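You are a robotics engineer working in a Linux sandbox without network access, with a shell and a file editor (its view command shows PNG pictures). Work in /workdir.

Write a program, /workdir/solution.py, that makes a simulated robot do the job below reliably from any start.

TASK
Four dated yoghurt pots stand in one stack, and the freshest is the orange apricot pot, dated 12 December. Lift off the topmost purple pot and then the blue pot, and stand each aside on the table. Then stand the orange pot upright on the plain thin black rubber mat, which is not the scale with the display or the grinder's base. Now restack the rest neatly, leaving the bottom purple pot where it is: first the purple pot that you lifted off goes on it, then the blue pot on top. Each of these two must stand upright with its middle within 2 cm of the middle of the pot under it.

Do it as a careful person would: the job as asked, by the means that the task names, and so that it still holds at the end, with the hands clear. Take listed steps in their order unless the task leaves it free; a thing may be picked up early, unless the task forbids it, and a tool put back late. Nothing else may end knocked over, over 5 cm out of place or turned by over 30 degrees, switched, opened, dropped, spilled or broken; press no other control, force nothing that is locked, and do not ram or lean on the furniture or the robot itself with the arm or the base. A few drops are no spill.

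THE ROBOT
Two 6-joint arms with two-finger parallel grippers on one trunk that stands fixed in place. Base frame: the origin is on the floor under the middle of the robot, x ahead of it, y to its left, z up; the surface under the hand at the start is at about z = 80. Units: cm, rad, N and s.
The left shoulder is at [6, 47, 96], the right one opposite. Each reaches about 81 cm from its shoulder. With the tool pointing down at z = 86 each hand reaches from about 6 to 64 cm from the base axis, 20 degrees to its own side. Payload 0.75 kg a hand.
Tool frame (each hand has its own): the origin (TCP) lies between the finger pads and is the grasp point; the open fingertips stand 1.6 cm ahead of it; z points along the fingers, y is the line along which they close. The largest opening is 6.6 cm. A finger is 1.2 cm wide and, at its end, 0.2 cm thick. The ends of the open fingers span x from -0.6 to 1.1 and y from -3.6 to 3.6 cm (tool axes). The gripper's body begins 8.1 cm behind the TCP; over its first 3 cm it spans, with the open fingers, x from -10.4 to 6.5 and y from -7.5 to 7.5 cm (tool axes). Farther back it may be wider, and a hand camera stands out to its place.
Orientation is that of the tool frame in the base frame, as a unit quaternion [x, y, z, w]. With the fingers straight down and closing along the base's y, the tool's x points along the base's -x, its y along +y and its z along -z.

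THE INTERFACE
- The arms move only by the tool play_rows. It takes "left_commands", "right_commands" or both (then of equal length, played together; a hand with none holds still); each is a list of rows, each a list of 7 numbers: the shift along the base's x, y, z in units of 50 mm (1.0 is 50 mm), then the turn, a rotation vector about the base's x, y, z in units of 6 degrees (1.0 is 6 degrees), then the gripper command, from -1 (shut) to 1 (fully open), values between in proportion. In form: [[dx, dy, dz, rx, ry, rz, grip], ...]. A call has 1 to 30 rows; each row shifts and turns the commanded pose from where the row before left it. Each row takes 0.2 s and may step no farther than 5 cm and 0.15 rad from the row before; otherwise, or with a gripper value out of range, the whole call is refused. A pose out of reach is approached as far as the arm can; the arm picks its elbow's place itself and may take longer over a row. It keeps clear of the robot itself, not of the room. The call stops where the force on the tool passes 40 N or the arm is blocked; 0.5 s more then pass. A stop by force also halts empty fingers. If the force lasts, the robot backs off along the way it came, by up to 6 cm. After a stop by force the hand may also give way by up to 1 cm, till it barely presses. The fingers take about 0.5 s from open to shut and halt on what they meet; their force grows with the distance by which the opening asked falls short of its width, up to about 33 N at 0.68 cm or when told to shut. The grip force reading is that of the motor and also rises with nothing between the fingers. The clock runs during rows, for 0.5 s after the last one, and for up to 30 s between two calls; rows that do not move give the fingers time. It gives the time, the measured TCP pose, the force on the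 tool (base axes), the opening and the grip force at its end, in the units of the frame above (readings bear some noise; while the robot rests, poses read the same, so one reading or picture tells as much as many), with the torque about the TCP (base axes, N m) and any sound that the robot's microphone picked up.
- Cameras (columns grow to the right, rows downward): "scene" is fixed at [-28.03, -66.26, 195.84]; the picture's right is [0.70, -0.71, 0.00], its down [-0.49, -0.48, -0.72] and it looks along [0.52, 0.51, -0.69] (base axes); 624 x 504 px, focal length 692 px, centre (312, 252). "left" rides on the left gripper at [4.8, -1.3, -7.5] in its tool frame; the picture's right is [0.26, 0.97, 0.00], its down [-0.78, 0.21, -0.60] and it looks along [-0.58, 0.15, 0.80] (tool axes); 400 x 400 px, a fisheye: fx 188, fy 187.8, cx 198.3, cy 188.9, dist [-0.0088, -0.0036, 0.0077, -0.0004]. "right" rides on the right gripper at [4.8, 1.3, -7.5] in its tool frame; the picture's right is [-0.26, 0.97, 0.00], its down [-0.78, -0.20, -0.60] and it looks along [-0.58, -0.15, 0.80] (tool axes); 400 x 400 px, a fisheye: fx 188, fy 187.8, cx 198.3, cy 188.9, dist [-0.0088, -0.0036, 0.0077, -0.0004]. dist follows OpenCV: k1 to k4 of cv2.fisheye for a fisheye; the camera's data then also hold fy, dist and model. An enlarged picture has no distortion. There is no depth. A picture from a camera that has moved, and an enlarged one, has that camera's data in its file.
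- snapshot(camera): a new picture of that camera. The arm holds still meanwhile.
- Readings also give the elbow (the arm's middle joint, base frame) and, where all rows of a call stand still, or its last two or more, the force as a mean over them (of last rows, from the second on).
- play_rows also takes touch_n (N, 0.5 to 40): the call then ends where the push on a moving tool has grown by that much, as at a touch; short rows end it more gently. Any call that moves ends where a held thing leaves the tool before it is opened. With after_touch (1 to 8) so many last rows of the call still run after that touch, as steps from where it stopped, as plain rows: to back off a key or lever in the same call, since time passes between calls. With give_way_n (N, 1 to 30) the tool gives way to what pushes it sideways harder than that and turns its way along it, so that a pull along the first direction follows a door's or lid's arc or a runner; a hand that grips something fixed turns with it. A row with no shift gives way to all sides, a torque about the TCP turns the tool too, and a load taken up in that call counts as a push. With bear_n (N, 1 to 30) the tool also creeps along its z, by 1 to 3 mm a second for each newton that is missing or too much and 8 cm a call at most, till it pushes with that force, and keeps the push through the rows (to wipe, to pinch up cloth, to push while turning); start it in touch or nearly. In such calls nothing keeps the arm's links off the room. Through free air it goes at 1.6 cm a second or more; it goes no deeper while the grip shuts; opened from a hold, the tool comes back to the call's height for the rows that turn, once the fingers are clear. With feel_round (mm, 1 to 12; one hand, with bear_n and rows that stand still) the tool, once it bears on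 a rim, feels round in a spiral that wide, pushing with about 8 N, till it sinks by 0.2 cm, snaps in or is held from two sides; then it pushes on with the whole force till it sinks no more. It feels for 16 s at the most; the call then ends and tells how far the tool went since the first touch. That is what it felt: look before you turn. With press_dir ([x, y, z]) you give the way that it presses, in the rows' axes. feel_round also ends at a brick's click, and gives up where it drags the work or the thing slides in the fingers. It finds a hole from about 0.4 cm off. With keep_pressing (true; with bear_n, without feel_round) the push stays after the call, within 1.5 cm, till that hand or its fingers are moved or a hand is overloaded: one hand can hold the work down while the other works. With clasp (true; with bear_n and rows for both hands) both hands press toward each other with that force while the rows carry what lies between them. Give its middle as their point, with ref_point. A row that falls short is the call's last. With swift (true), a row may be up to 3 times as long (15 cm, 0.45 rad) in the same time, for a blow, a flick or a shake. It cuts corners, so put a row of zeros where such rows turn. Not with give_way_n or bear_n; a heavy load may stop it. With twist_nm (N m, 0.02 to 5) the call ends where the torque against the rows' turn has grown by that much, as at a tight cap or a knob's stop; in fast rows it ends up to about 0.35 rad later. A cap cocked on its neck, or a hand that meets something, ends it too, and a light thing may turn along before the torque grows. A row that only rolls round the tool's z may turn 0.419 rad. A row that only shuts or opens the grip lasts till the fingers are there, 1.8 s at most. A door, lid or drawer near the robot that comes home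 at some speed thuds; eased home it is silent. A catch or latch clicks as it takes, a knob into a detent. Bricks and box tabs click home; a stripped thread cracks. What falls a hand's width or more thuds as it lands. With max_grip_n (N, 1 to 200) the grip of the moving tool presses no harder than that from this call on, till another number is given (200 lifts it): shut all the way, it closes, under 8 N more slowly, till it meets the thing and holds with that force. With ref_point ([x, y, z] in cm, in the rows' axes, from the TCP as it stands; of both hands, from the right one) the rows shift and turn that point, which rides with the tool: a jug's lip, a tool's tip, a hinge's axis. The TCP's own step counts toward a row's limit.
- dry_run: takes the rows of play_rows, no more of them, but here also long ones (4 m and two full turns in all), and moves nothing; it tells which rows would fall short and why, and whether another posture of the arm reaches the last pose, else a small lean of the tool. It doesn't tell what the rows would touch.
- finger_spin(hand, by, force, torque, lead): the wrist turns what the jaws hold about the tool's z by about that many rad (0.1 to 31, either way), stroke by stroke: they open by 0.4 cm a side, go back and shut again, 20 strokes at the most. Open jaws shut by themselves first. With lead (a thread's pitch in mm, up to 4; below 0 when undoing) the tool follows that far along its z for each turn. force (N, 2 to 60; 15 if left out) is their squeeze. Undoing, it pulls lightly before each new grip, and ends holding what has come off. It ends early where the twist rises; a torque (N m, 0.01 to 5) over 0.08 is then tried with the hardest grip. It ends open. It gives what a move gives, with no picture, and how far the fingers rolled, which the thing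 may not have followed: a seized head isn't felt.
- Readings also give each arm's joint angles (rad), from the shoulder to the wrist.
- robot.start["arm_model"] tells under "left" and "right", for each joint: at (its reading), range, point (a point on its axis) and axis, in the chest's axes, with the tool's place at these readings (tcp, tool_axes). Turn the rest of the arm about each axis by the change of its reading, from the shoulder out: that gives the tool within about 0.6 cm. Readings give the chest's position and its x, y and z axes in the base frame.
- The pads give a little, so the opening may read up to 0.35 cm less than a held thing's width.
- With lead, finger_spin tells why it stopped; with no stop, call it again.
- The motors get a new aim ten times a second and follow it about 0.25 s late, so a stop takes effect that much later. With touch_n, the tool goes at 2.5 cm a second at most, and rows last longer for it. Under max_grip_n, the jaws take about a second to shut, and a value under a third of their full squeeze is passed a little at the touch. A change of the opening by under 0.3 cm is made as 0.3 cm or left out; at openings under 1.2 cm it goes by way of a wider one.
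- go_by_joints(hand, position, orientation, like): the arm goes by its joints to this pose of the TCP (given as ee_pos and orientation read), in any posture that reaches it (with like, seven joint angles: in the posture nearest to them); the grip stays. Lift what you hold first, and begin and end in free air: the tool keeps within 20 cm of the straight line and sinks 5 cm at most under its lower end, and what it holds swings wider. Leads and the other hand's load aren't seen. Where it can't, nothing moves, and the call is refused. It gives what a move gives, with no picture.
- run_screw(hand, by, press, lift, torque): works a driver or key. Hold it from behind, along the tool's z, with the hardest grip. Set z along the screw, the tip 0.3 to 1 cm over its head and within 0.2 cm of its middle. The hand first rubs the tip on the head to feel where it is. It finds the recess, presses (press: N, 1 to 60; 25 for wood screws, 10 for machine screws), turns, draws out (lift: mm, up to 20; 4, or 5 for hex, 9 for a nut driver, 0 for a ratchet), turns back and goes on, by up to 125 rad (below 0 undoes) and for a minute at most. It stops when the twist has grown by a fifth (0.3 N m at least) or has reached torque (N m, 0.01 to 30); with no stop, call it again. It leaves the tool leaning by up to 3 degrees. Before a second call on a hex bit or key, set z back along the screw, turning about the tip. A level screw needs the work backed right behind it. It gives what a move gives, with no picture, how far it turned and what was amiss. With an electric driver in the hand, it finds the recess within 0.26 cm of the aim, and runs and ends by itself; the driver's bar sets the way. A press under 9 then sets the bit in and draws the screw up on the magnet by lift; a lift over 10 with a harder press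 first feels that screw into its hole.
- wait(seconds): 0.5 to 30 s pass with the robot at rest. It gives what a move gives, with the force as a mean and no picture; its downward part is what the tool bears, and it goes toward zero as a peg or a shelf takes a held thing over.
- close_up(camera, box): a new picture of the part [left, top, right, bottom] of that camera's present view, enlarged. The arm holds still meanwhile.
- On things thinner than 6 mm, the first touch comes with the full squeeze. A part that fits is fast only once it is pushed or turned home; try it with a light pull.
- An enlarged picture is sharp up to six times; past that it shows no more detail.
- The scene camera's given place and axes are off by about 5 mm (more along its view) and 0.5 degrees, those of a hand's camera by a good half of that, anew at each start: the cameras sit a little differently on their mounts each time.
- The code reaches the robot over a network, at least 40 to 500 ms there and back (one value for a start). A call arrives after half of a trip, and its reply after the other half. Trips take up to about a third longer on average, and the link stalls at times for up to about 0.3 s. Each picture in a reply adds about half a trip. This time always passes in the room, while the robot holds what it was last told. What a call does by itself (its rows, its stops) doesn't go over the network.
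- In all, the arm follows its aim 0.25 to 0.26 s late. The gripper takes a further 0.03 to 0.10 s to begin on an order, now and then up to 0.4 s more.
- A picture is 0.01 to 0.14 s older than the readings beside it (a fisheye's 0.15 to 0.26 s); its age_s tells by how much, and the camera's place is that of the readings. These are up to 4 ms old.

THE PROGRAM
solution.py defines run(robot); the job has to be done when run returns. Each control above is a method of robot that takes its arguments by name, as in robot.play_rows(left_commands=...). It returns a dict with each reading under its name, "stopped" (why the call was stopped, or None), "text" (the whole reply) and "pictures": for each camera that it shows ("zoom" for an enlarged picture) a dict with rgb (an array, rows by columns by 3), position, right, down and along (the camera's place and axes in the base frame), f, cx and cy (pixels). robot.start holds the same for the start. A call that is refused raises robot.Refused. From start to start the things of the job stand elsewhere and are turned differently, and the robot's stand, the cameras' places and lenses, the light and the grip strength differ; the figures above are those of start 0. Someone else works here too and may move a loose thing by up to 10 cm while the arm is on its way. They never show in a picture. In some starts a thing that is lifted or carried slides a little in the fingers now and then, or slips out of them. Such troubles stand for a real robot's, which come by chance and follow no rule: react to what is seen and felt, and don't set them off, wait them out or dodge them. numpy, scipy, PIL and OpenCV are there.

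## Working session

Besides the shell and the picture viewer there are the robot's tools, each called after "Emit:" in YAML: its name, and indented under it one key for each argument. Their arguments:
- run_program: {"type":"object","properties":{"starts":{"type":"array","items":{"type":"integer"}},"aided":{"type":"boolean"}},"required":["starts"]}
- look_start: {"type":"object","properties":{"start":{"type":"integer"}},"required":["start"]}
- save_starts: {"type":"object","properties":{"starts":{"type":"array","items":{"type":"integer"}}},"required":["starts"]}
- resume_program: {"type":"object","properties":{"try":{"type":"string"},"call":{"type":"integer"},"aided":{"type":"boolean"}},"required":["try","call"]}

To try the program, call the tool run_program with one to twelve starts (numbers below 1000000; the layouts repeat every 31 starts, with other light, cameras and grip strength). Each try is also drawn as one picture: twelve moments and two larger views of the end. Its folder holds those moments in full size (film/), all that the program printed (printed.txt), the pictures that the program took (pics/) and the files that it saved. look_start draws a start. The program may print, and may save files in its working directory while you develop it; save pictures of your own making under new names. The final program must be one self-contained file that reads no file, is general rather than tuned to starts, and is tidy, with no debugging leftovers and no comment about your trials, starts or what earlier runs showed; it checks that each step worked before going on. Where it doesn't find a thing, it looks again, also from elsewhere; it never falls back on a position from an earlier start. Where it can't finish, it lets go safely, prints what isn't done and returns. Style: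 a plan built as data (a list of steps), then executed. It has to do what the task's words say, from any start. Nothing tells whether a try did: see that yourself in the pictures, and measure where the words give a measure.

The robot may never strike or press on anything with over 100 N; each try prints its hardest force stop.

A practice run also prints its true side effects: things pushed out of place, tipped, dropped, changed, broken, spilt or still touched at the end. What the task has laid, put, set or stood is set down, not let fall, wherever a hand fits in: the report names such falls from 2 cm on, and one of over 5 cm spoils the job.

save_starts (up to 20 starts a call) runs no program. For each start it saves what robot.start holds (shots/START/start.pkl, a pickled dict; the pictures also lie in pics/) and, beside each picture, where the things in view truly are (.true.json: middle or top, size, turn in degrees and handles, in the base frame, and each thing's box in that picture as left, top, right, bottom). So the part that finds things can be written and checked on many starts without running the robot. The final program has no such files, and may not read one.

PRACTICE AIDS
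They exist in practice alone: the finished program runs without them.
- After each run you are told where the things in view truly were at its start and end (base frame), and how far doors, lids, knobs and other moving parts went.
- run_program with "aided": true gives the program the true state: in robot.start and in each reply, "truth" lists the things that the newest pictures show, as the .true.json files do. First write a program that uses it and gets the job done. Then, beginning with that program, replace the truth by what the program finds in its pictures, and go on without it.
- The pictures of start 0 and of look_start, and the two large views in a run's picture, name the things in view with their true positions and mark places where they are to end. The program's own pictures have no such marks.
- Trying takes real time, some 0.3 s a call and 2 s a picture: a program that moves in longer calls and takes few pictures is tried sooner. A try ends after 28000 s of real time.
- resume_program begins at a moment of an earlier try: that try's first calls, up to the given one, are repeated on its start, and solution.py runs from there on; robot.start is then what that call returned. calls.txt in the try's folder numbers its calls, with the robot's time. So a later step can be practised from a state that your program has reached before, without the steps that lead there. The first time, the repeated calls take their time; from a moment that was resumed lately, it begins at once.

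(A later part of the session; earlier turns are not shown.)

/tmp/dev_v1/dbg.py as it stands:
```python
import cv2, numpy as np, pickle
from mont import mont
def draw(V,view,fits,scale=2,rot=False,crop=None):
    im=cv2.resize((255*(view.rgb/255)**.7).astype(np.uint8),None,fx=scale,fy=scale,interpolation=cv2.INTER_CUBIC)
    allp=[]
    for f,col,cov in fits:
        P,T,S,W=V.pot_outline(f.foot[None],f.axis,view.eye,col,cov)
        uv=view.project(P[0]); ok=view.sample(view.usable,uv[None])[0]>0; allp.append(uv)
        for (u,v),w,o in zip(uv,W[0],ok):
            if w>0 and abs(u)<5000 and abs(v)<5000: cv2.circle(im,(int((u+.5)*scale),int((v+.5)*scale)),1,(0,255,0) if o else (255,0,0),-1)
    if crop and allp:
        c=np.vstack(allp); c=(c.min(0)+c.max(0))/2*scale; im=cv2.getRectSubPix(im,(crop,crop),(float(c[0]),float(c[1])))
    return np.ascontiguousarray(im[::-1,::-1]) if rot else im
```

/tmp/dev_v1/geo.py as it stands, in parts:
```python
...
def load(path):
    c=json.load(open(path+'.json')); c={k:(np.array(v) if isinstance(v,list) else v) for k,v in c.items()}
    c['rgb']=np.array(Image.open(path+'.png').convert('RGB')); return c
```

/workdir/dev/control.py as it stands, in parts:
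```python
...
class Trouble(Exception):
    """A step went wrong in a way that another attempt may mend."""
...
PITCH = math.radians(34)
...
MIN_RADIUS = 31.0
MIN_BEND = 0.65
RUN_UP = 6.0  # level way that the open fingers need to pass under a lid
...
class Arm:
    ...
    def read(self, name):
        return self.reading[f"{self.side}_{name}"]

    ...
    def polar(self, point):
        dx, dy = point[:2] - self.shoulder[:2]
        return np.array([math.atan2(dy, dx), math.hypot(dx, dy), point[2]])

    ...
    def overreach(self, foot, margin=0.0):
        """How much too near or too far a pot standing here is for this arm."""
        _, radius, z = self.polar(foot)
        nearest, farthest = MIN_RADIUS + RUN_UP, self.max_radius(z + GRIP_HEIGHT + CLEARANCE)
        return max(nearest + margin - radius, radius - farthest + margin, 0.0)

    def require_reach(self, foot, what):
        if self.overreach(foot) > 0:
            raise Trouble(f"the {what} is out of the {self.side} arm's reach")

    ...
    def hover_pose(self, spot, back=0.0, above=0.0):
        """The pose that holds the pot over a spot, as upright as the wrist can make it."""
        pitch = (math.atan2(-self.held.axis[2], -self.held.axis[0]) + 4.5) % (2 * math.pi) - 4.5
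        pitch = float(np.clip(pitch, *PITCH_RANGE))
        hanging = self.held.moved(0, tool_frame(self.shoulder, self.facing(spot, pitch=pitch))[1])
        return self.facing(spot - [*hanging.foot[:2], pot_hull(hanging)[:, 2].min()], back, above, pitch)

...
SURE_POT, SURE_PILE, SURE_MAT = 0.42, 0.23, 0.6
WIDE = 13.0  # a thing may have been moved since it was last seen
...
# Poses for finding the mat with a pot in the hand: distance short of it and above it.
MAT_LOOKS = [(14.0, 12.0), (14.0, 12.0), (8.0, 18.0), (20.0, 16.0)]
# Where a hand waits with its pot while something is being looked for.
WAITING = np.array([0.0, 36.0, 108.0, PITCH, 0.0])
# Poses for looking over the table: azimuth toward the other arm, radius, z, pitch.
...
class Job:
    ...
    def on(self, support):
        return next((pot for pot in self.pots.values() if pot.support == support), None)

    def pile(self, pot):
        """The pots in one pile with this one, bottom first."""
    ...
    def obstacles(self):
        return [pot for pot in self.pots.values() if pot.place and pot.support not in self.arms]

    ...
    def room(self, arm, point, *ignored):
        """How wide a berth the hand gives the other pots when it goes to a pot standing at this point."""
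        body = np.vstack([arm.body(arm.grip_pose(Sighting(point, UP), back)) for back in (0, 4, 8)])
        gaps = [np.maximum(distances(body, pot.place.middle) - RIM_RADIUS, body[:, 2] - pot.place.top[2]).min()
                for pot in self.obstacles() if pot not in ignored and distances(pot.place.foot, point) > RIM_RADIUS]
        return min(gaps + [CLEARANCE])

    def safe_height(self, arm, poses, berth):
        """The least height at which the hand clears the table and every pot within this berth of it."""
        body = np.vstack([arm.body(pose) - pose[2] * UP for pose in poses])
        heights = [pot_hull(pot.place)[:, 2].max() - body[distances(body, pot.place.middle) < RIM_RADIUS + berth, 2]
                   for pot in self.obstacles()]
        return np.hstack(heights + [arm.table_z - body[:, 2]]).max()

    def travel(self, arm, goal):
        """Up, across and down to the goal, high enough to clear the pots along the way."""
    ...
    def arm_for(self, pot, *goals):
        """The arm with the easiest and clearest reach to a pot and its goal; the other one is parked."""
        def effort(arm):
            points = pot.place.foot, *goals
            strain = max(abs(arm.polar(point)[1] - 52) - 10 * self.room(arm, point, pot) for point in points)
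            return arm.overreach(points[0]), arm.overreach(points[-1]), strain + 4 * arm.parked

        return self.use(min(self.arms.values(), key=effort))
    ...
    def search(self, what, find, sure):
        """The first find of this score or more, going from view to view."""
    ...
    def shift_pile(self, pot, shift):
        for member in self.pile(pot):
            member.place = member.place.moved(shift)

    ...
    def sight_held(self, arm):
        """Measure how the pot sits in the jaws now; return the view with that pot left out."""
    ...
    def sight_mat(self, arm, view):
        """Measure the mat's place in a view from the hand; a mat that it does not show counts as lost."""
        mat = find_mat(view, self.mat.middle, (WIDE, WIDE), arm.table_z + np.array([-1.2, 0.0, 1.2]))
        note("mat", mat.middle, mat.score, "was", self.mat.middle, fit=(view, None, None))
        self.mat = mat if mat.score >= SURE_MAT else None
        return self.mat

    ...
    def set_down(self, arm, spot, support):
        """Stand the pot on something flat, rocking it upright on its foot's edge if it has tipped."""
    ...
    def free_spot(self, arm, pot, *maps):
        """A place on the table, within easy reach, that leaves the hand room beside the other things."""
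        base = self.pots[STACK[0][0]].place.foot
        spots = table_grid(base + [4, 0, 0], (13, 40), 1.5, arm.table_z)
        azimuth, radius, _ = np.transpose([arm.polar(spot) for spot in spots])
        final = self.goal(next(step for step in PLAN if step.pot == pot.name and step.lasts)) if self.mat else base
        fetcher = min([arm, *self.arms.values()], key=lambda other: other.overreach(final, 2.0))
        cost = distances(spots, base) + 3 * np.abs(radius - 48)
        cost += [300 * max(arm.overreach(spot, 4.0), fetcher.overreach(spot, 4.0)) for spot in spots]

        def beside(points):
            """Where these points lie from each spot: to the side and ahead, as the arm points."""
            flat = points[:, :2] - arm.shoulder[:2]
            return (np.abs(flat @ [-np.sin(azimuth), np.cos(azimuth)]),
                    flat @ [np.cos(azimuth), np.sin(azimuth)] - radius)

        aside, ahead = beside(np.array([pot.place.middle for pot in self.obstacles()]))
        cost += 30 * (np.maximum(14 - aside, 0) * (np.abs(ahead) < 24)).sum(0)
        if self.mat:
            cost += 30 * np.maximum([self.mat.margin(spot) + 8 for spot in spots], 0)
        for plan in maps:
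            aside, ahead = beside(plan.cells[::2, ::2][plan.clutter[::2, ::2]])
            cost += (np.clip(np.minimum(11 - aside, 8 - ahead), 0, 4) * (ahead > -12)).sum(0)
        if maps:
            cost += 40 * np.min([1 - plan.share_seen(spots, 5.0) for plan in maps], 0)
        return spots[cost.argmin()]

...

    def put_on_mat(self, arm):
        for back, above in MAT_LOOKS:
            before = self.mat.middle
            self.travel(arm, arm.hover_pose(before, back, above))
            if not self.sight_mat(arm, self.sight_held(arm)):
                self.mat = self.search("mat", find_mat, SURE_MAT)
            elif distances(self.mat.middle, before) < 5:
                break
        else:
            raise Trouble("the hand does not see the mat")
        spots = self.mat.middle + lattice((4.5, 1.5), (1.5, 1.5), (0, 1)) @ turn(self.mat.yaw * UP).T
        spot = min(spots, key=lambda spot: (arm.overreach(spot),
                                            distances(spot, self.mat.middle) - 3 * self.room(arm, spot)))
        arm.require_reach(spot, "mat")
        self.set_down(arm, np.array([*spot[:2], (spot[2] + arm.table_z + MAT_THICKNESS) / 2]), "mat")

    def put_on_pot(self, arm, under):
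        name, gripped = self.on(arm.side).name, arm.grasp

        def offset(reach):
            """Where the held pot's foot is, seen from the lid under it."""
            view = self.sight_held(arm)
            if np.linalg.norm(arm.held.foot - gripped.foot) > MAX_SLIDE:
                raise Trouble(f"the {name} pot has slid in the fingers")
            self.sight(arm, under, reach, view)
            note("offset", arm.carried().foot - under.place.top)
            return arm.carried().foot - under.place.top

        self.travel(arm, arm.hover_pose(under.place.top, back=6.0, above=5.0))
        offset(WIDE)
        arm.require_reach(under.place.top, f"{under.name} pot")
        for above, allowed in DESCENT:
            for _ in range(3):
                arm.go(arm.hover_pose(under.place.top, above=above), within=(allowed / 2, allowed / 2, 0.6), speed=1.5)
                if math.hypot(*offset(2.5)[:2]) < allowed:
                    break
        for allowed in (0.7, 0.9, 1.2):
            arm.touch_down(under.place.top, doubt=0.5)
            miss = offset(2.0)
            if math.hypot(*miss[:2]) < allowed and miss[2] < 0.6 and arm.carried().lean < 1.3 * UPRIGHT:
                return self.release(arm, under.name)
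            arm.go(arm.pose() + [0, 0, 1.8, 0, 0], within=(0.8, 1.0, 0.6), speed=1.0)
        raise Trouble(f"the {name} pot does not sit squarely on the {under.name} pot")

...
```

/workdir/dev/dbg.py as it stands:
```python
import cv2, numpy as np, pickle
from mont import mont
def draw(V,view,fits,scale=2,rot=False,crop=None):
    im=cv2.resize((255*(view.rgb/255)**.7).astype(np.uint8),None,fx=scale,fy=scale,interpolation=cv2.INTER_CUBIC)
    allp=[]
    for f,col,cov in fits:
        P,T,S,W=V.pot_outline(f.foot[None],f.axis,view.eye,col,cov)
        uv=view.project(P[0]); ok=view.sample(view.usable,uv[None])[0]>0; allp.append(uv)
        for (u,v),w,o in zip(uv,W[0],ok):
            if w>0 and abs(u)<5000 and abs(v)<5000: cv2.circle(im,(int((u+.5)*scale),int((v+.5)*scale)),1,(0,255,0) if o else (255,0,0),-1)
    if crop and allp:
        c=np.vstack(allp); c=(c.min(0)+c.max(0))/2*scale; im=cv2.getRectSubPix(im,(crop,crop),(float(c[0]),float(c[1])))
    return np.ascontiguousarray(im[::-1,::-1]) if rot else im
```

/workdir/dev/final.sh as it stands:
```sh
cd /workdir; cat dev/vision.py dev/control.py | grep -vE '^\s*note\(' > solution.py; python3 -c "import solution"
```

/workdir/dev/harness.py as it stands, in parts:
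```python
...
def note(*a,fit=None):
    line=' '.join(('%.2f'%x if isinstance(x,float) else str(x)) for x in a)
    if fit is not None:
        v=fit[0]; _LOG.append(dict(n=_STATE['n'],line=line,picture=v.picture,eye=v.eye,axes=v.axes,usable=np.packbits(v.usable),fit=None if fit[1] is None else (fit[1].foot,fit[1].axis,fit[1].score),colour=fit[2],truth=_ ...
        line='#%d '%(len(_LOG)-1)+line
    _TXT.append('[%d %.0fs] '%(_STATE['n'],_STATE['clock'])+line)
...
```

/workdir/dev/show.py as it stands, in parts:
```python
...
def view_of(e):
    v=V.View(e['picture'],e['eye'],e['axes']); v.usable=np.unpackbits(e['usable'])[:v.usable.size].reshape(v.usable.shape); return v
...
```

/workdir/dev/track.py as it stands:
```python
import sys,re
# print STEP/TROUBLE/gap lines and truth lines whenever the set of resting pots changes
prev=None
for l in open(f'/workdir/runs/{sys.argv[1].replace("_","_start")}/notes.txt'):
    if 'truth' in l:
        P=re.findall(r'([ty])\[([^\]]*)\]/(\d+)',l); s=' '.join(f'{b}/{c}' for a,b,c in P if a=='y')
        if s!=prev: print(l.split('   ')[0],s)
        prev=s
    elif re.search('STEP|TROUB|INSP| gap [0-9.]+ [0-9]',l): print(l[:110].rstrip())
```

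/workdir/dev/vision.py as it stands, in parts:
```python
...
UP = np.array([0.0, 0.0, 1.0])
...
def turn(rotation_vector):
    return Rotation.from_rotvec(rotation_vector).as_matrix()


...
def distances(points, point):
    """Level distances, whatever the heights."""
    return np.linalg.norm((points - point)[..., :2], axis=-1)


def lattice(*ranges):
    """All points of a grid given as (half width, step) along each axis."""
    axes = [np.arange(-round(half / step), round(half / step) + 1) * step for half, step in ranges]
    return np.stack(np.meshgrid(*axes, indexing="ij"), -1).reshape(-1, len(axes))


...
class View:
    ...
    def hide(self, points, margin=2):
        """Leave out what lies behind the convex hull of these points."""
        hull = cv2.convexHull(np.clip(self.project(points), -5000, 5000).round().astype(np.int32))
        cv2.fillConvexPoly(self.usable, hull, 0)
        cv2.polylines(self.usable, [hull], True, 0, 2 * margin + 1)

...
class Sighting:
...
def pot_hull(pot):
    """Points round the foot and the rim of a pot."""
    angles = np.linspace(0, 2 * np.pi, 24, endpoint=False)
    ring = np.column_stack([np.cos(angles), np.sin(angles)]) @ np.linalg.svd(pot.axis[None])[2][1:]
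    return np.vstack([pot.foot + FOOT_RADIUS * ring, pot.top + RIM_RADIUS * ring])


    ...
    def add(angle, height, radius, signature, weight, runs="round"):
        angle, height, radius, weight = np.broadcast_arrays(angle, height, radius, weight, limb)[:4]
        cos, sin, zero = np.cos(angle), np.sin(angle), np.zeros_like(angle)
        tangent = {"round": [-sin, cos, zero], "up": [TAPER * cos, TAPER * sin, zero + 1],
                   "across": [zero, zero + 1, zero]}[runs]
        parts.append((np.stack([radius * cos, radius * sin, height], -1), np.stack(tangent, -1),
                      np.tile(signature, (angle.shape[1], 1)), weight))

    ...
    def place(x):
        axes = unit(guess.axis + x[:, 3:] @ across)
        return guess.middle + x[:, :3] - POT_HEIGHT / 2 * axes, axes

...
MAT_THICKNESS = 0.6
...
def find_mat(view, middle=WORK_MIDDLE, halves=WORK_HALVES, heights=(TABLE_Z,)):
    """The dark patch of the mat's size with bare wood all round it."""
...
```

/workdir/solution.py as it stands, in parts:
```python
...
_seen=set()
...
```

```bash
cd /workdir && python3 dev/track.py 017_6 | cut -c1-170 | sed -n 30,56p; python3 dev/track.py 017_9 | cut -c1-170 | grep -nE "STEP|TROUBLE|,83.4/" | awk '{print}' | sed -n 14,50p; cat dev/show.py; python3 dev/show.py 017_6:44 017_6:48 017_6:52 017_6:41
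```

```text
[145 234s] TROUBLE the hand does not see the mat
[148 241s] 29.5,1.5,93.4/2 46.8,20.9,83.4/0 49.9,34.9,83.4/0 44.0,5.0,83.4/0
[150 248s] 40.1,45.8,93.6/1 46.8,20.9,83.4/0 49.9,34.9,83.4/0 44.0,5.0,83.4/0
[153 251s] 49.9,45.3,86.9/1 46.8,20.9,83.4/0 49.9,34.9,83.4/0 44.0,5.0,83.4/0
[162 259s] 46.8,20.9,83.4/0 49.9,34.9,83.4/0 50.3,45.4,83.4/1 44.0,5.0,83.4/0
[167 266s] 46.8,20.9,83.4/0 49.9,34.9,83.4/0 50.3,45.4,83.4/0 44.0,5.0,83.4/0
[172 277s] STEP Step(pot='orange', onto='mat', lasts=True)
[186 295s] gap 5.54 11.30
[188 297s] 50.2,45.4,86.1/1 46.8,20.9,83.4/0 49.9,34.9,83.4/0 44.0,5.0,83.4/0
[191 304s] 38.9,0.5,95.2/0 46.8,20.9,83.4/0 49.9,34.9,83.4/0 44.0,5.0,83.4/0
[193 311s] 41.7,46.7,109.0/1 46.8,20.9,83.4/0 49.9,34.9,83.4/0 44.0,5.0,83.4/0
[196 316s] 41.8,46.8,109.2/1 46.8,20.9,83.4/0 49.9,34.9,83.4/0 44.0,5.0,83.4/0
[198 322s] 39.2,-0.1,95.5/1 46.8,20.9,83.4/0 49.9,34.9,83.4/0 44.0,5.0,83.4/0
[202 333s] 41.8,46.7,109.0/1 46.8,20.9,83.4/0 49.9,34.9,83.4/0 44.0,5.0,83.4/0
[205 338s] 41.8,46.8,108.9/1 46.8,20.9,83.4/0 49.9,34.9,83.4/0 44.0,5.0,83.4/0
[207 345s] 42.6,-4.3,101.3/1 46.8,20.9,83.4/0 49.9,34.9,83.4/0 44.0,5.0,83.4/0
[210 349s] 48.2,-11.2,86.7/1 46.8,20.9,83.4/0 49.9,34.9,83.4/0 44.0,5.0,83.4/0
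[218 356s] 48.2,-11.4,84.0/1 46.8,20.9,83.4/0 49.9,34.9,83.4/0 44.0,5.0,83.4/0
[225 365s] 48.2,-11.4,84.0/0 46.8,20.9,83.4/0 49.9,34.9,83.4/0 41.7,7.8,83.4/0
[225 365s] STEP Step(pot='upper purple', onto='bottom purple', lasts=True)
[244 394s] gap 5.54 11.40
[247 397s] 47.0,21.2,86.7/0 48.2,-11.4,84.0/0 49.9,34.9,83.4/0 41.7,7.8,83.4/0
[250 401s] 40.0,9.7,95.4/1 48.2,-11.4,84.0/0 49.9,34.9,83.4/0 41.7,7.8,83.4/0
[252 405s] 41.4,7.6,93.0/1 48.2,-11.4,84.0/0 49.9,34.9,83.4/0 41.7,7.8,83.4/0
[254 407s] 41.3,7.6,91.4/2 48.2,-11.4,84.0/0 49.9,34.9,83.4/0 41.7,7.8,83.4/0
[261 413s] 41.8,7.5,90.1/0 48.2,-11.4,84.0/0 49.9,34.9,83.4/0 41.7,7.8,83.4/0
[266 420s] 41.7,7.5,90.1/0 48.2,-11.4,84.0/0 49.9,34.9,83.4/0 41.7,7.8,83.4/0
16:[88 111s] STEP Step(pot='orange', onto='mat', lasts=True)
18:[108 144s] 43.8,5.0,93.4/0 46.4,20.9,83.4/0 51.1,34.5,83.4/0 44.0,5.0,83.4/0
19:[110 148s] 28.7,-10.6,95.9/6 46.4,20.9,83.4/0 51.1,34.5,83.4/0 44.0,5.0,83.4/0
20:[112 154s] 41.6,-46.6,108.7/1 46.4,20.9,83.4/0 51.1,34.5,83.4/0 44.0,5.0,83.4/0
21:[114 158s] 34.4,-23.0,94.9/5 46.4,20.9,83.4/0 51.1,34.5,83.4/0 44.0,5.0,83.4/0
22:[117 163s] 45.7,-14.6,87.3/5 46.4,20.9,83.4/0 51.1,34.5,83.4/0 44.0,5.0,83.4/0
23:[125 170s] 45.7,-14.1,84.1/4 46.4,20.9,83.4/0 51.1,34.5,83.4/0 44.0,5.0,83.4/0
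24:[132 180s] 45.5,-14.2,84.0/0 46.4,20.9,83.4/0 51.1,34.5,83.4/0 44.0,5.0,83.4/0
25:[132 180s] STEP Step(pot='upper purple', onto='bottom purple', lasts=True)
27:[151 210s] 46.4,20.9,86.0/1 45.5,-14.2,84.0/0 51.1,34.5,83.4/0 44.0,5.0,83.4/0
28:[154 216s] 49.2,-7.0,94.3/2 45.5,-14.2,84.0/0 51.1,34.5,83.4/0 44.0,5.0,83.4/0
29:[154 216s] TROUBLE the bottom purple pot does not stand where it was
30:[157 222s] 37.5,17.4,93.5/1 45.5,-14.2,84.0/0 51.1,34.5,83.4/0 44.0,5.0,83.4/0
31:[160 226s] 44.7,10.7,87.2/4 45.5,-14.2,84.0/0 51.1,34.5,83.4/0 44.1,3.8,83.4/0
32:[169 235s] 45.5,-14.2,84.0/0 44.9,10.5,83.4/0 51.1,34.5,83.4/0 44.1,3.8,83.4/0
33:[182 257s] STEP Step(pot='upper purple', onto='bottom purple', lasts=True)
35:[202 288s] 44.8,10.7,86.1/1 45.5,-14.2,84.0/0 51.1,34.5,83.4/0 44.1,3.8,83.4/0
36:[205 292s] 39.7,7.7,95.0/1 45.5,-14.2,84.0/0 51.1,34.5,83.4/0 44.1,3.8,83.4/0
37:[207 296s] 43.3,3.8,93.6/1 45.5,-14.2,84.0/0 51.1,34.5,83.4/0 44.1,3.8,83.4/0
38:[209 299s] 44.0,3.7,91.7/2 45.5,-14.2,84.0/0 51.1,34.5,83.4/0 44.1,3.8,83.4/0
39:[216 305s] 44.2,3.8,90.1/0 45.5,-14.2,84.0/0 51.1,34.5,83.4/0 44.1,3.8,83.4/0
40:[221 312s] 44.2,3.7,90.1/0 45.5,-14.2,84.0/0 51.1,34.5,83.4/0 44.1,3.8,83.4/0
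41:[221 312s] STEP Step(pot='blue', onto='upper purple', lasts=True)
42:[225 321s] TROUBLE the blue pot does not stand where it was
43:[251 364s] STEP Step(pot='blue', onto='upper purple', lasts=True)
45:[266 381s] 44.2,3.7,90.1/0 51.1,34.6,86.7/0 45.5,-14.2,84.0/0 44.1,3.8,83.4/0
46:[269 388s] 40.3,8.6,102.0/2 44.2,3.7,90.1/0 45.5,-14.2,84.0/0 44.1,3.8,83.4/0
47:[271 392s] 44.1,3.7,100.2/3 44.2,3.7,90.1/0 45.5,-14.2,84.0/0 44.1,3.8,83.4/0
48:[273 394s] 44.0,3.7,98.2/2 44.2,3.7,90.1/0 45.5,-14.2,84.0/0 44.1,3.8,83.4/0
49:[280 400s] 44.2,3.6,96.8/0 44.2,3.7,90.1/0 45.5,-14.2,84.0/0 44.1,3.8,83.4/0
import sys,pickle; sys.path.insert(0,'/workdir/dev')
import numpy as np, vision as V
from dbg import draw, mont
def view_of(e):
    v=V.View(e['picture'],e['eye'],e['axes']); v.usable=np.unpackbits(e['usable'])[:v.usable.size].reshape(v.usable.shape); return v
def entry(spec):
    r,k=spec.split(':'); a,b=r.split('_'); L=pickle.load(open(f'/workdir/runs/{a}_start{b}/log.pkl','rb')); return L[int(k)]
if __name__=='__main__':
    ims=[]
    for spec in sys.argv[1:]:
        e=entry(spec); v=view_of(e)
        ims.append(draw(V,v,[] if e['fit'] is None else [(V.Sighting(*e['fit']),e['colour'],False)],1,rot='dist' in e['picture']))
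    mont(ims,'/tmp/a.png',4)
```

View /tmp/a.png

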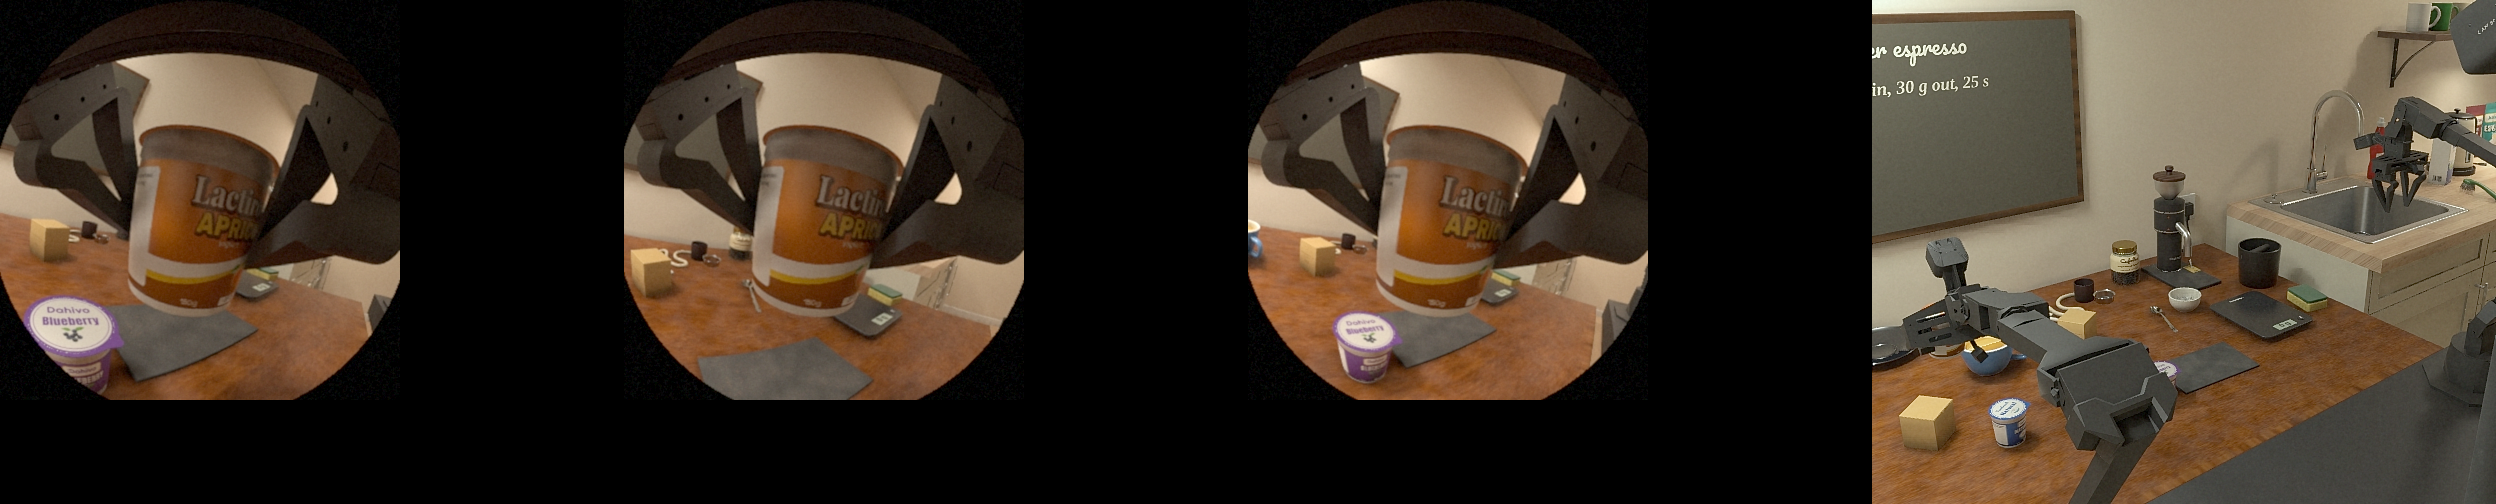

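```bash
cd /workdir && cat > dev/t20.py <<'E'
import sys,glob,pickle,re; sys.path.insert(0,'/workdir/dev')
import numpy as np, vision as V
from show import view_of
from multiprocessing import Pool
np.set_printoptions(precision=2,suppress=True,linewidth=200)
rough=[]
_r=V.refine_mat
def spy(view,g): rough.append(g); return _r(view,g)
V.refine_mat=spy
def job(f):
    out=[]; L=pickle.load(open(f,'rb'))
    for k,e in enumerate(L):
        if not e['line'].startswith('mat ') or not e['truth']: continue
        was=np.array(re.search(r'was \[(.*)\]',e['line'])[1].split(),float)
        logged=re.search(r'mat \[(.*?)\] (\S+)',e['line']); z=float(logged[1].split()[2])
        T=[t for t in e['truth'] if t[0]=='tam']
        if not T or z>84: continue
        true=np.array(T[0][1]); v=view_of(e)
        err=np.array(logged[1].split(),float)-true
        err=err if np.linalg.norm(err)<5 else 0*err
        for t in e['truth']:
            if t[0]=='yog' and t[1][2]<92: v.hide(V.pot_hull(V.Sighting(np.array(t[1])-[0,0,3.36]+err*0.5,V.UP)),6)
        m=V.find_mat(v,was,(13,13),z-0.6+np.array([-1.2,0,1.2]))
        out.append((f[5:16],k,float(logged[2]),m.score,rough[-1].score,m.middle-true,rough[-1].middle-true,np.linalg.norm((was-true)[:2])))
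    return out
if __name__=='__main__':
    R=sum(Pool(2).map(job,sorted(glob.glob('runs/01[3457]_*/log.pkl'))),[])
    print(len(R),'logged',np.percentile([r[2] for r in R],[0,5,10,25,50]),'masked',np.percentile([r[3] for r in R],[0,5,10,25,50]),'rough',np.percentile([r[4] for r in R],[0,5,10,25,50]))
    for r in R:
        if min(r[2],r[3])<0.68: print('%s %d logged %.2f masked %.2f rough %.2f'%r[:5],r[5],r[6],'off %.0f'%r[7])
E
python3 dev/t20.py
```

```text
98 logged [0.   0.28 0.68 0.87 0.91] masked [0.   0.2  0.7  0.83 0.88] rough [0.33 0.62 0.7  0.84 0.88]
015_start2/ 42 logged 0.00 masked 0.00 rough 0.46 [ 0.52  2.23 -2.96] [-0.19  1.77 -3.04] off 9
015_start7/ 37 logged 0.29 masked 0.29 rough 0.68 [ 13.77 -25.23  -0.9 ] [ 13.05 -25.26  -0.88] off 23
017_start18 39 logged 0.00 masked 0.00 rough 0.33 [ 4.34 -1.19 -2.9 ] [ 4.99 -0.85 -2.83] off 18
017_start6/ 40 logged 0.24 masked 0.24 rough 0.48 [ 0.4  -1.62  0.31] [-3.4  -0.85  1.79] off 18
017_start6/ 44 logged 0.57 masked 0.29 rough 0.64 [ 2.13 -1.25 -1.49] [ 1.86 -2.16 -1.63] off 0
017_start6/ 48 logged 0.00 masked 0.00 rough 0.78 [ 1.63 -0.27 -1.12] [ 2.81 -1.73 -2.08] off 0
017_start6/ 52 logged 0.38 masked 0.00 rough 0.58 [ 3.17 -3.82 -3.1 ] [ 2.83 -4.47 -3.1 ] off 0
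017_start6/ 71 logged 0.36 masked 0.00 rough 0.61 [ 1.85 -0.65 -0.62] [ 1.73 -0.92 -0.62] off 0
017_start6/ 75 logged 0.59 masked 0.70 rough 0.70 [ 1.57  0.63 -0.29] [ 1.3  -0.12 -0.31] off 0
017_start9/ 38 logged 0.21 masked 0.62 rough 0.62 [ 2.04  0.35 -0.69] [ 4.53  2.72 -2.32] off 18
```

```bash
cd /workdir && python3 - <<'E'
p='dev/control.py'; s=open(p).read()
def rep(a,b):
    global s
    assert s.count(a)==1,(s.count(a),a)
    s=s.replace(a,b)
rep('WAITING = np.array([0.0, 36.0, 108.0, PITCH, 0.0])','WAITING = np.array([0.0, 42.0, 117.0, PITCH, 0.0])')
rep('''    def safe_height(self''','''    def hindrance(self, arm, point, *ignored):
        """Zero if the arm both reaches a pot standing at this point and has room there."""
        return 3 * arm.overreach(point) + max(1 - self.room(arm, point, *ignored), 0)

    def safe_height(self''')
rep('''            return arm.overreach(points[0]), arm.overreach(points[-1]), strain + 4 * arm.parked
''','''            hindrance = sum(self.hindrance(arm, point, pot) for point in points)
            note("effort", arm.side, hindrance, strain)
            return arm.overreach(points[0]), hindrance, strain + 4 * arm.parked
''')
rep('''key=lambda other: other.overreach(final, 2.0))''','''key=lambda other: self.hindrance(other, final, pot))''')
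rep('''        cost += 30 * (np.maximum(14 - aside, 0) * (np.abs(ahead) < 24)).sum(0)
''','''        doubt = np.array([[WIDE * any(member.lost for member in self.pile(other))] for other in self.obstacles()])
        cost += 30 * (np.maximum(14 + doubt - aside, 0) * (np.abs(ahead) < 24 + doubt)).sum(0)
''')
rep('''np.array([pot.place.middle for pot in self.obstacles()]))''','''np.array([other.place.middle for other in self.obstacles()]))''')
a=s.index('    def put_on_mat('); b=s.index('    def put_on_pot(')
s=s[:a]+'''    def put_on_mat(self, arm):
        for back, above in MAT_LOOKS:
            before = self.mat.middle
            self.travel(arm, arm.hover_pose(before, back, above))
            seen = self.sight_mat(arm, self.sight_held(arm))
            self.mat = seen or self.search("mat", find_mat, SURE_MAT)
            hindrances = {other: self.hindrance(other, self.mat.middle) for other in self.arms.values()}
            if hindrances[arm] > min(hindrances.values()) + 1:
                raise Trouble(f"the mat lies badly for the {arm.side} arm")
            if seen and distances(seen.middle, before) < 5:
                break
        else:
            raise Trouble("the hand does not see the mat")
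        spots = seen.middle + lattice((4.5, 1.5), (1.5, 1.5), (0, 1)) @ turn(seen.yaw * UP).T
        spot = min(spots, key=lambda at: (arm.overreach(at), distances(at, seen.middle) - 3 * self.room(arm, at)))
        note("mat spot", spot, "room", self.room(arm, spot))
        arm.require_reach(spot, "mat")
        self.set_down(arm, np.array([*spot[:2], (spot[2] + arm.table_z + MAT_THICKNESS) / 2]), "mat")

'''+s[b:]
rep("MAT_LOOKS = [(14.0, 12.0), (14.0, 12.0), (8.0, 18.0), (20.0, 16.0)]","MAT_LOOKS = [(14.0, 12.0), (14.0, 12.0), (13.0, 18.0), (18.0, 22.0)]")
open(p,'w').write(s)
E
cat > dev/t21.py <<'E'
# arm choice and room for every layout, from the true places
import sys,json,pickle; sys.path.insert(0,'/workdir')
import numpy as np, solution as S
for n in range(31):
    st=pickle.load(open(f'shots/{n}/start.pkl','rb'))
    class R:
        start=st; Refused=Exception
        def go_by_joints(s,**k): return st
    if n==0: j=S.Job(R())
    T=json.load(open([f for f in __import__('glob').glob(f'shots/{n}/**/*scene.true.json',recursive=True)][0]))
    T=T if isinstance(T,list) else T['things']
    mat=[t for t in T if 'mat' in t['name']][0]; pot=[t for t in T if 'yoghurt' in t['name']][0]
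    c=lambda t:np.array(t.get('centre') or t.get('middle'))
    foot=np.array([*c(pot)[:2],80.]); m=c(mat)+[0,0,.3]
    P=j.pots
    P['bottom purple'].place=S.Sighting(foot,S.UP); P['orange'].place=S.Sighting(foot+6.72*S.UP,S.UP); P['orange'].support='bottom purple'
    P['upper purple'].place=S.Sighting(foot+[2.5,16,0],S.UP); P['blue'].place=S.Sighting(foot+[6,30,0],S.UP)
    print(n,foot[:2],m[:2],*['%s r %.0f/%.0f room %.1f/%.1f hind %.1f |'%(a.side,a.polar(foot)[1],a.polar(m)[1],j.room(a,P['orange'].place.foot,P['orange']),j.room(a,m,P['orange']),j.hindrance(a,m,P['orange'])) for a in j.arms.values()],end=' ')
    j.use=lambda a:a
    print(j.arm_for(P['orange'],m).side)
E
sh dev/final.sh; python3 dev/t21.py
```

```text
0 [44.  0.] [ 44.6 -17.7] left r 60/75 room 3.0/-1.6 hind 6.8 | right r 60/48 room 3.0/3.0 hind 0.0 | right
1 [44.  5.] [ 46.9 -10.1] left r 57/70 room 3.0/-2.1 hind 3.1 | right r 64/55 room 3.0/3.0 hind 0.0 | right
2 [44.  5.] [ 46.2 -11.4] left r 57/71 room 3.0/-2.3 hind 3.3 | right r 64/54 room 3.0/3.0 hind 0.0 | right
3 [44.  0.] [ 46.1 -19.7] left r 60/78 room 3.0/-0.1 hind 12.8 | right r 60/49 room 3.0/3.0 hind 0.0 | right
4 [44.  0.] [ 44.3 -15.7] left r 60/73 room 3.0/-2.3 hind 3.3 | right r 60/49 room 3.0/3.0 hind 0.0 | right
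5 [44. 10.] [47.6 -7.4] left r 53/68 room 3.0/-1.6 hind 2.6 | right r 69/57 room 3.0/3.0 hind 0.0 | right
6 [44.  5.] [ 47.9 -10. ] left r 57/71 room 3.0/-2.1 hind 3.1 | right r 64/56 room 3.0/3.0 hind 0.0 | right
7 [44.  5.] [ 43.5 -11.1] left r 57/69 room 3.0/-1.9 hind 2.9 | right r 64/52 room 3.0/3.0 hind 0.0 | right
8 [44.  5.] [ 49.2 -14.3] left r 57/75 room 3.0/0.0 hind 4.1 | right r 64/54 room 3.0/3.0 hind 0.0 | right
9 [44.  5.] [ 45.6 -14.6] left r 57/73 room 3.0/-0.7 hind 1.7 | right r 64/51 room 3.0/3.0 hind 0.0 | right
10 [49.  5.] [ 48.8 -11.1] left r 60/72 room 3.0/-1.3 hind 2.3 | right r 67/56 room 3.0/3.0 hind 0.0 | right
11 [44.  5.] [ 49.  -13.5] left r 57/74 room 3.0/0.0 hind 1.8 | right r 64/55 room 3.0/3.0 hind 0.0 | right
12 [44.  5.] [ 48.1 -12.1] left r 57/73 room 3.0/-0.7 hind 1.7 | right r 64/55 room 3.0/3.0 hind 0.0 | right
13 [49.  0.] [ 53.4 -17.7] left r 64/80 room 3.0/-0.5 hind 20.3 | right r 64/56 room 3.0/3.0 hind 0.0 | right
14 [44.  0.] [ 45.3 -16.2] left r 60/74 room 3.0/-2.3 hind 4.8 | right r 60/50 room 3.0/3.0 hind 0.0 | right
15 [44.  5.] [ 48.9 -15.3] left r 57/76 room 3.0/0.0 hind 6.1 | right r 64/53 room 3.0/3.0 hind 0.0 | right
16 [44. 10.] [51.1 -3.6] left r 53/68 room 3.0/-2.5 hind 3.5 | right r 69/63 room 3.0/3.0 hind 0.0 | right
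17 [44.  5.] [ 44.6 -14. ] left r 57/72 room 3.0/-1.5 hind 2.5 | right r 64/51 room 3.0/3.0 hind 0.0 | right
18 [44. 10.] [ 47.  -10.3] left r 53/70 room 3.0/0.0 hind 1.0 | right r 69/55 room 3.0/3.0 hind 0.0 | right
19 [49.  5.] [ 47.9 -11.6] left r 60/72 room 3.0/-0.8 hind 1.8 | right r 67/55 room 3.0/3.0 hind 0.0 | right
20 [44.  5.] [ 53.4 -14.4] left r 57/78 room 3.0/-1.2 hind 13.1 | right r 64/58 room 3.0/3.0 hind 0.0 | right
21 [49.  5.] [ 51.7 -16.2] left r 60/78 room 3.0/0.0 hind 13.1 | right r 67/55 room 3.0/3.0 hind 0.0 | right
22 [44. 10.] [44.3 -7.9] left r 53/67 room 3.0/-1.6 hind 2.6 | right r 69/55 room 3.0/3.0 hind 0.0 | right
23 [49.  0.] [ 48.8 -15.2] left r 64/76 room 3.0/-1.8 hind 7.5 | right r 64/53 room 3.0/3.0 hind 0.0 | right
24 [44.  5.] [ 47.5 -17.3] left r 57/77 room 3.0/0.0 hind 8.8 | right r 64/51 room 3.0/3.0 hind 0.0 | right
25 [44.  5.] [ 45.5 -14. ] left r 57/73 room 3.0/-1.3 hind 2.3 | right r 64/51 room 3.0/3.0 hind 0.0 | right
26 [44.  5.] [ 54.  -14.5] left r 57/78 room 3.0/-1.0 hind 14.2 | right r 64/58 room 3.0/3.0 hind 0.0 | right
27 [44.  0.] [ 47.5 -21. ] left r 60/80 room 3.0/0.0 hind 18.2 | right r 60/49 room 3.0/3.0 hind 0.0 | right
28 [49. 10.] [50.7 -7.4] left r 57/70 room 3.0/-1.6 hind 2.6 | right r 71/60 room 3.0/3.0 hind 0.0 | right
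29 [44.  5.] [ 46.6 -13.6] left r 57/73 room 3.0/-1.1 hind 2.1 | right r 64/53 room 3.0/3.0 hind 0.0 | right
30 [44. 10.] [48.  -9.6] left r 53/70 room 3.0/0.0 hind 1.0 | right r 69/56 room 3.0/3.0 hind 0.0 | right
```

```bash
cd /workdir && sed -i 's/^MIN_BEND = 0.65/MIN_BEND = 0.58/' dev/control.py && cat > dev/exp_aside.py <<'E'

# dev experiment: stand the set-aside pots 10 cm from where the program believes them to be; spoil the mat's place
_rng=np.random.default_rng()
def _kick(size):
    a=_rng.uniform(0,2*np.pi); return size*np.array([np.cos(a),np.sin(a),0])
_set=Job.set_down; _seen=set(); _undo={}
def _set_down(self,arm,spot,support):
    pot=self.on(arm.side)
    if support=='table' and pot.name not in _seen and pot.name!='orange':
        _seen.add(pot.name)
        base=self.pots['bottom purple'].place.foot
        for _ in range(200):
            k=_kick(10); s=spot+k
            if arm.overreach(s)==0 and self.room(arm,s)>1 and distances(s,base+[15,41,0])>13 and s[0]<base[0]+16 and min(distances(s,o.place.foot) for o in self.obstacles())>8.5:
                spot=s; _undo[pot.name]=-k; note('KICK spot',k); break
    return _set(self,arm,spot,support)
Job.set_down=_set_down
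_carry=Job.carry_out
def _carry_out(self,step):
    if step.onto=='mat' and 'mat' not in _seen:
        _seen.add('mat'); k=_kick(10); self.mat.middle=self.mat.middle+k; note('KICK mat',k)
    if step.onto in self.pots and step.pot in _undo: self.shift_pile(self.pots[step.pot],_undo.pop(step.pot))
    return _carry(self,step)
Job.carry_out=_carry_out
E
cat dev/vision.py dev/control.py dev/harness.py dev/exp_aside.py > solution.py; python3 -c "import solution"
```

```text
(no output)
```

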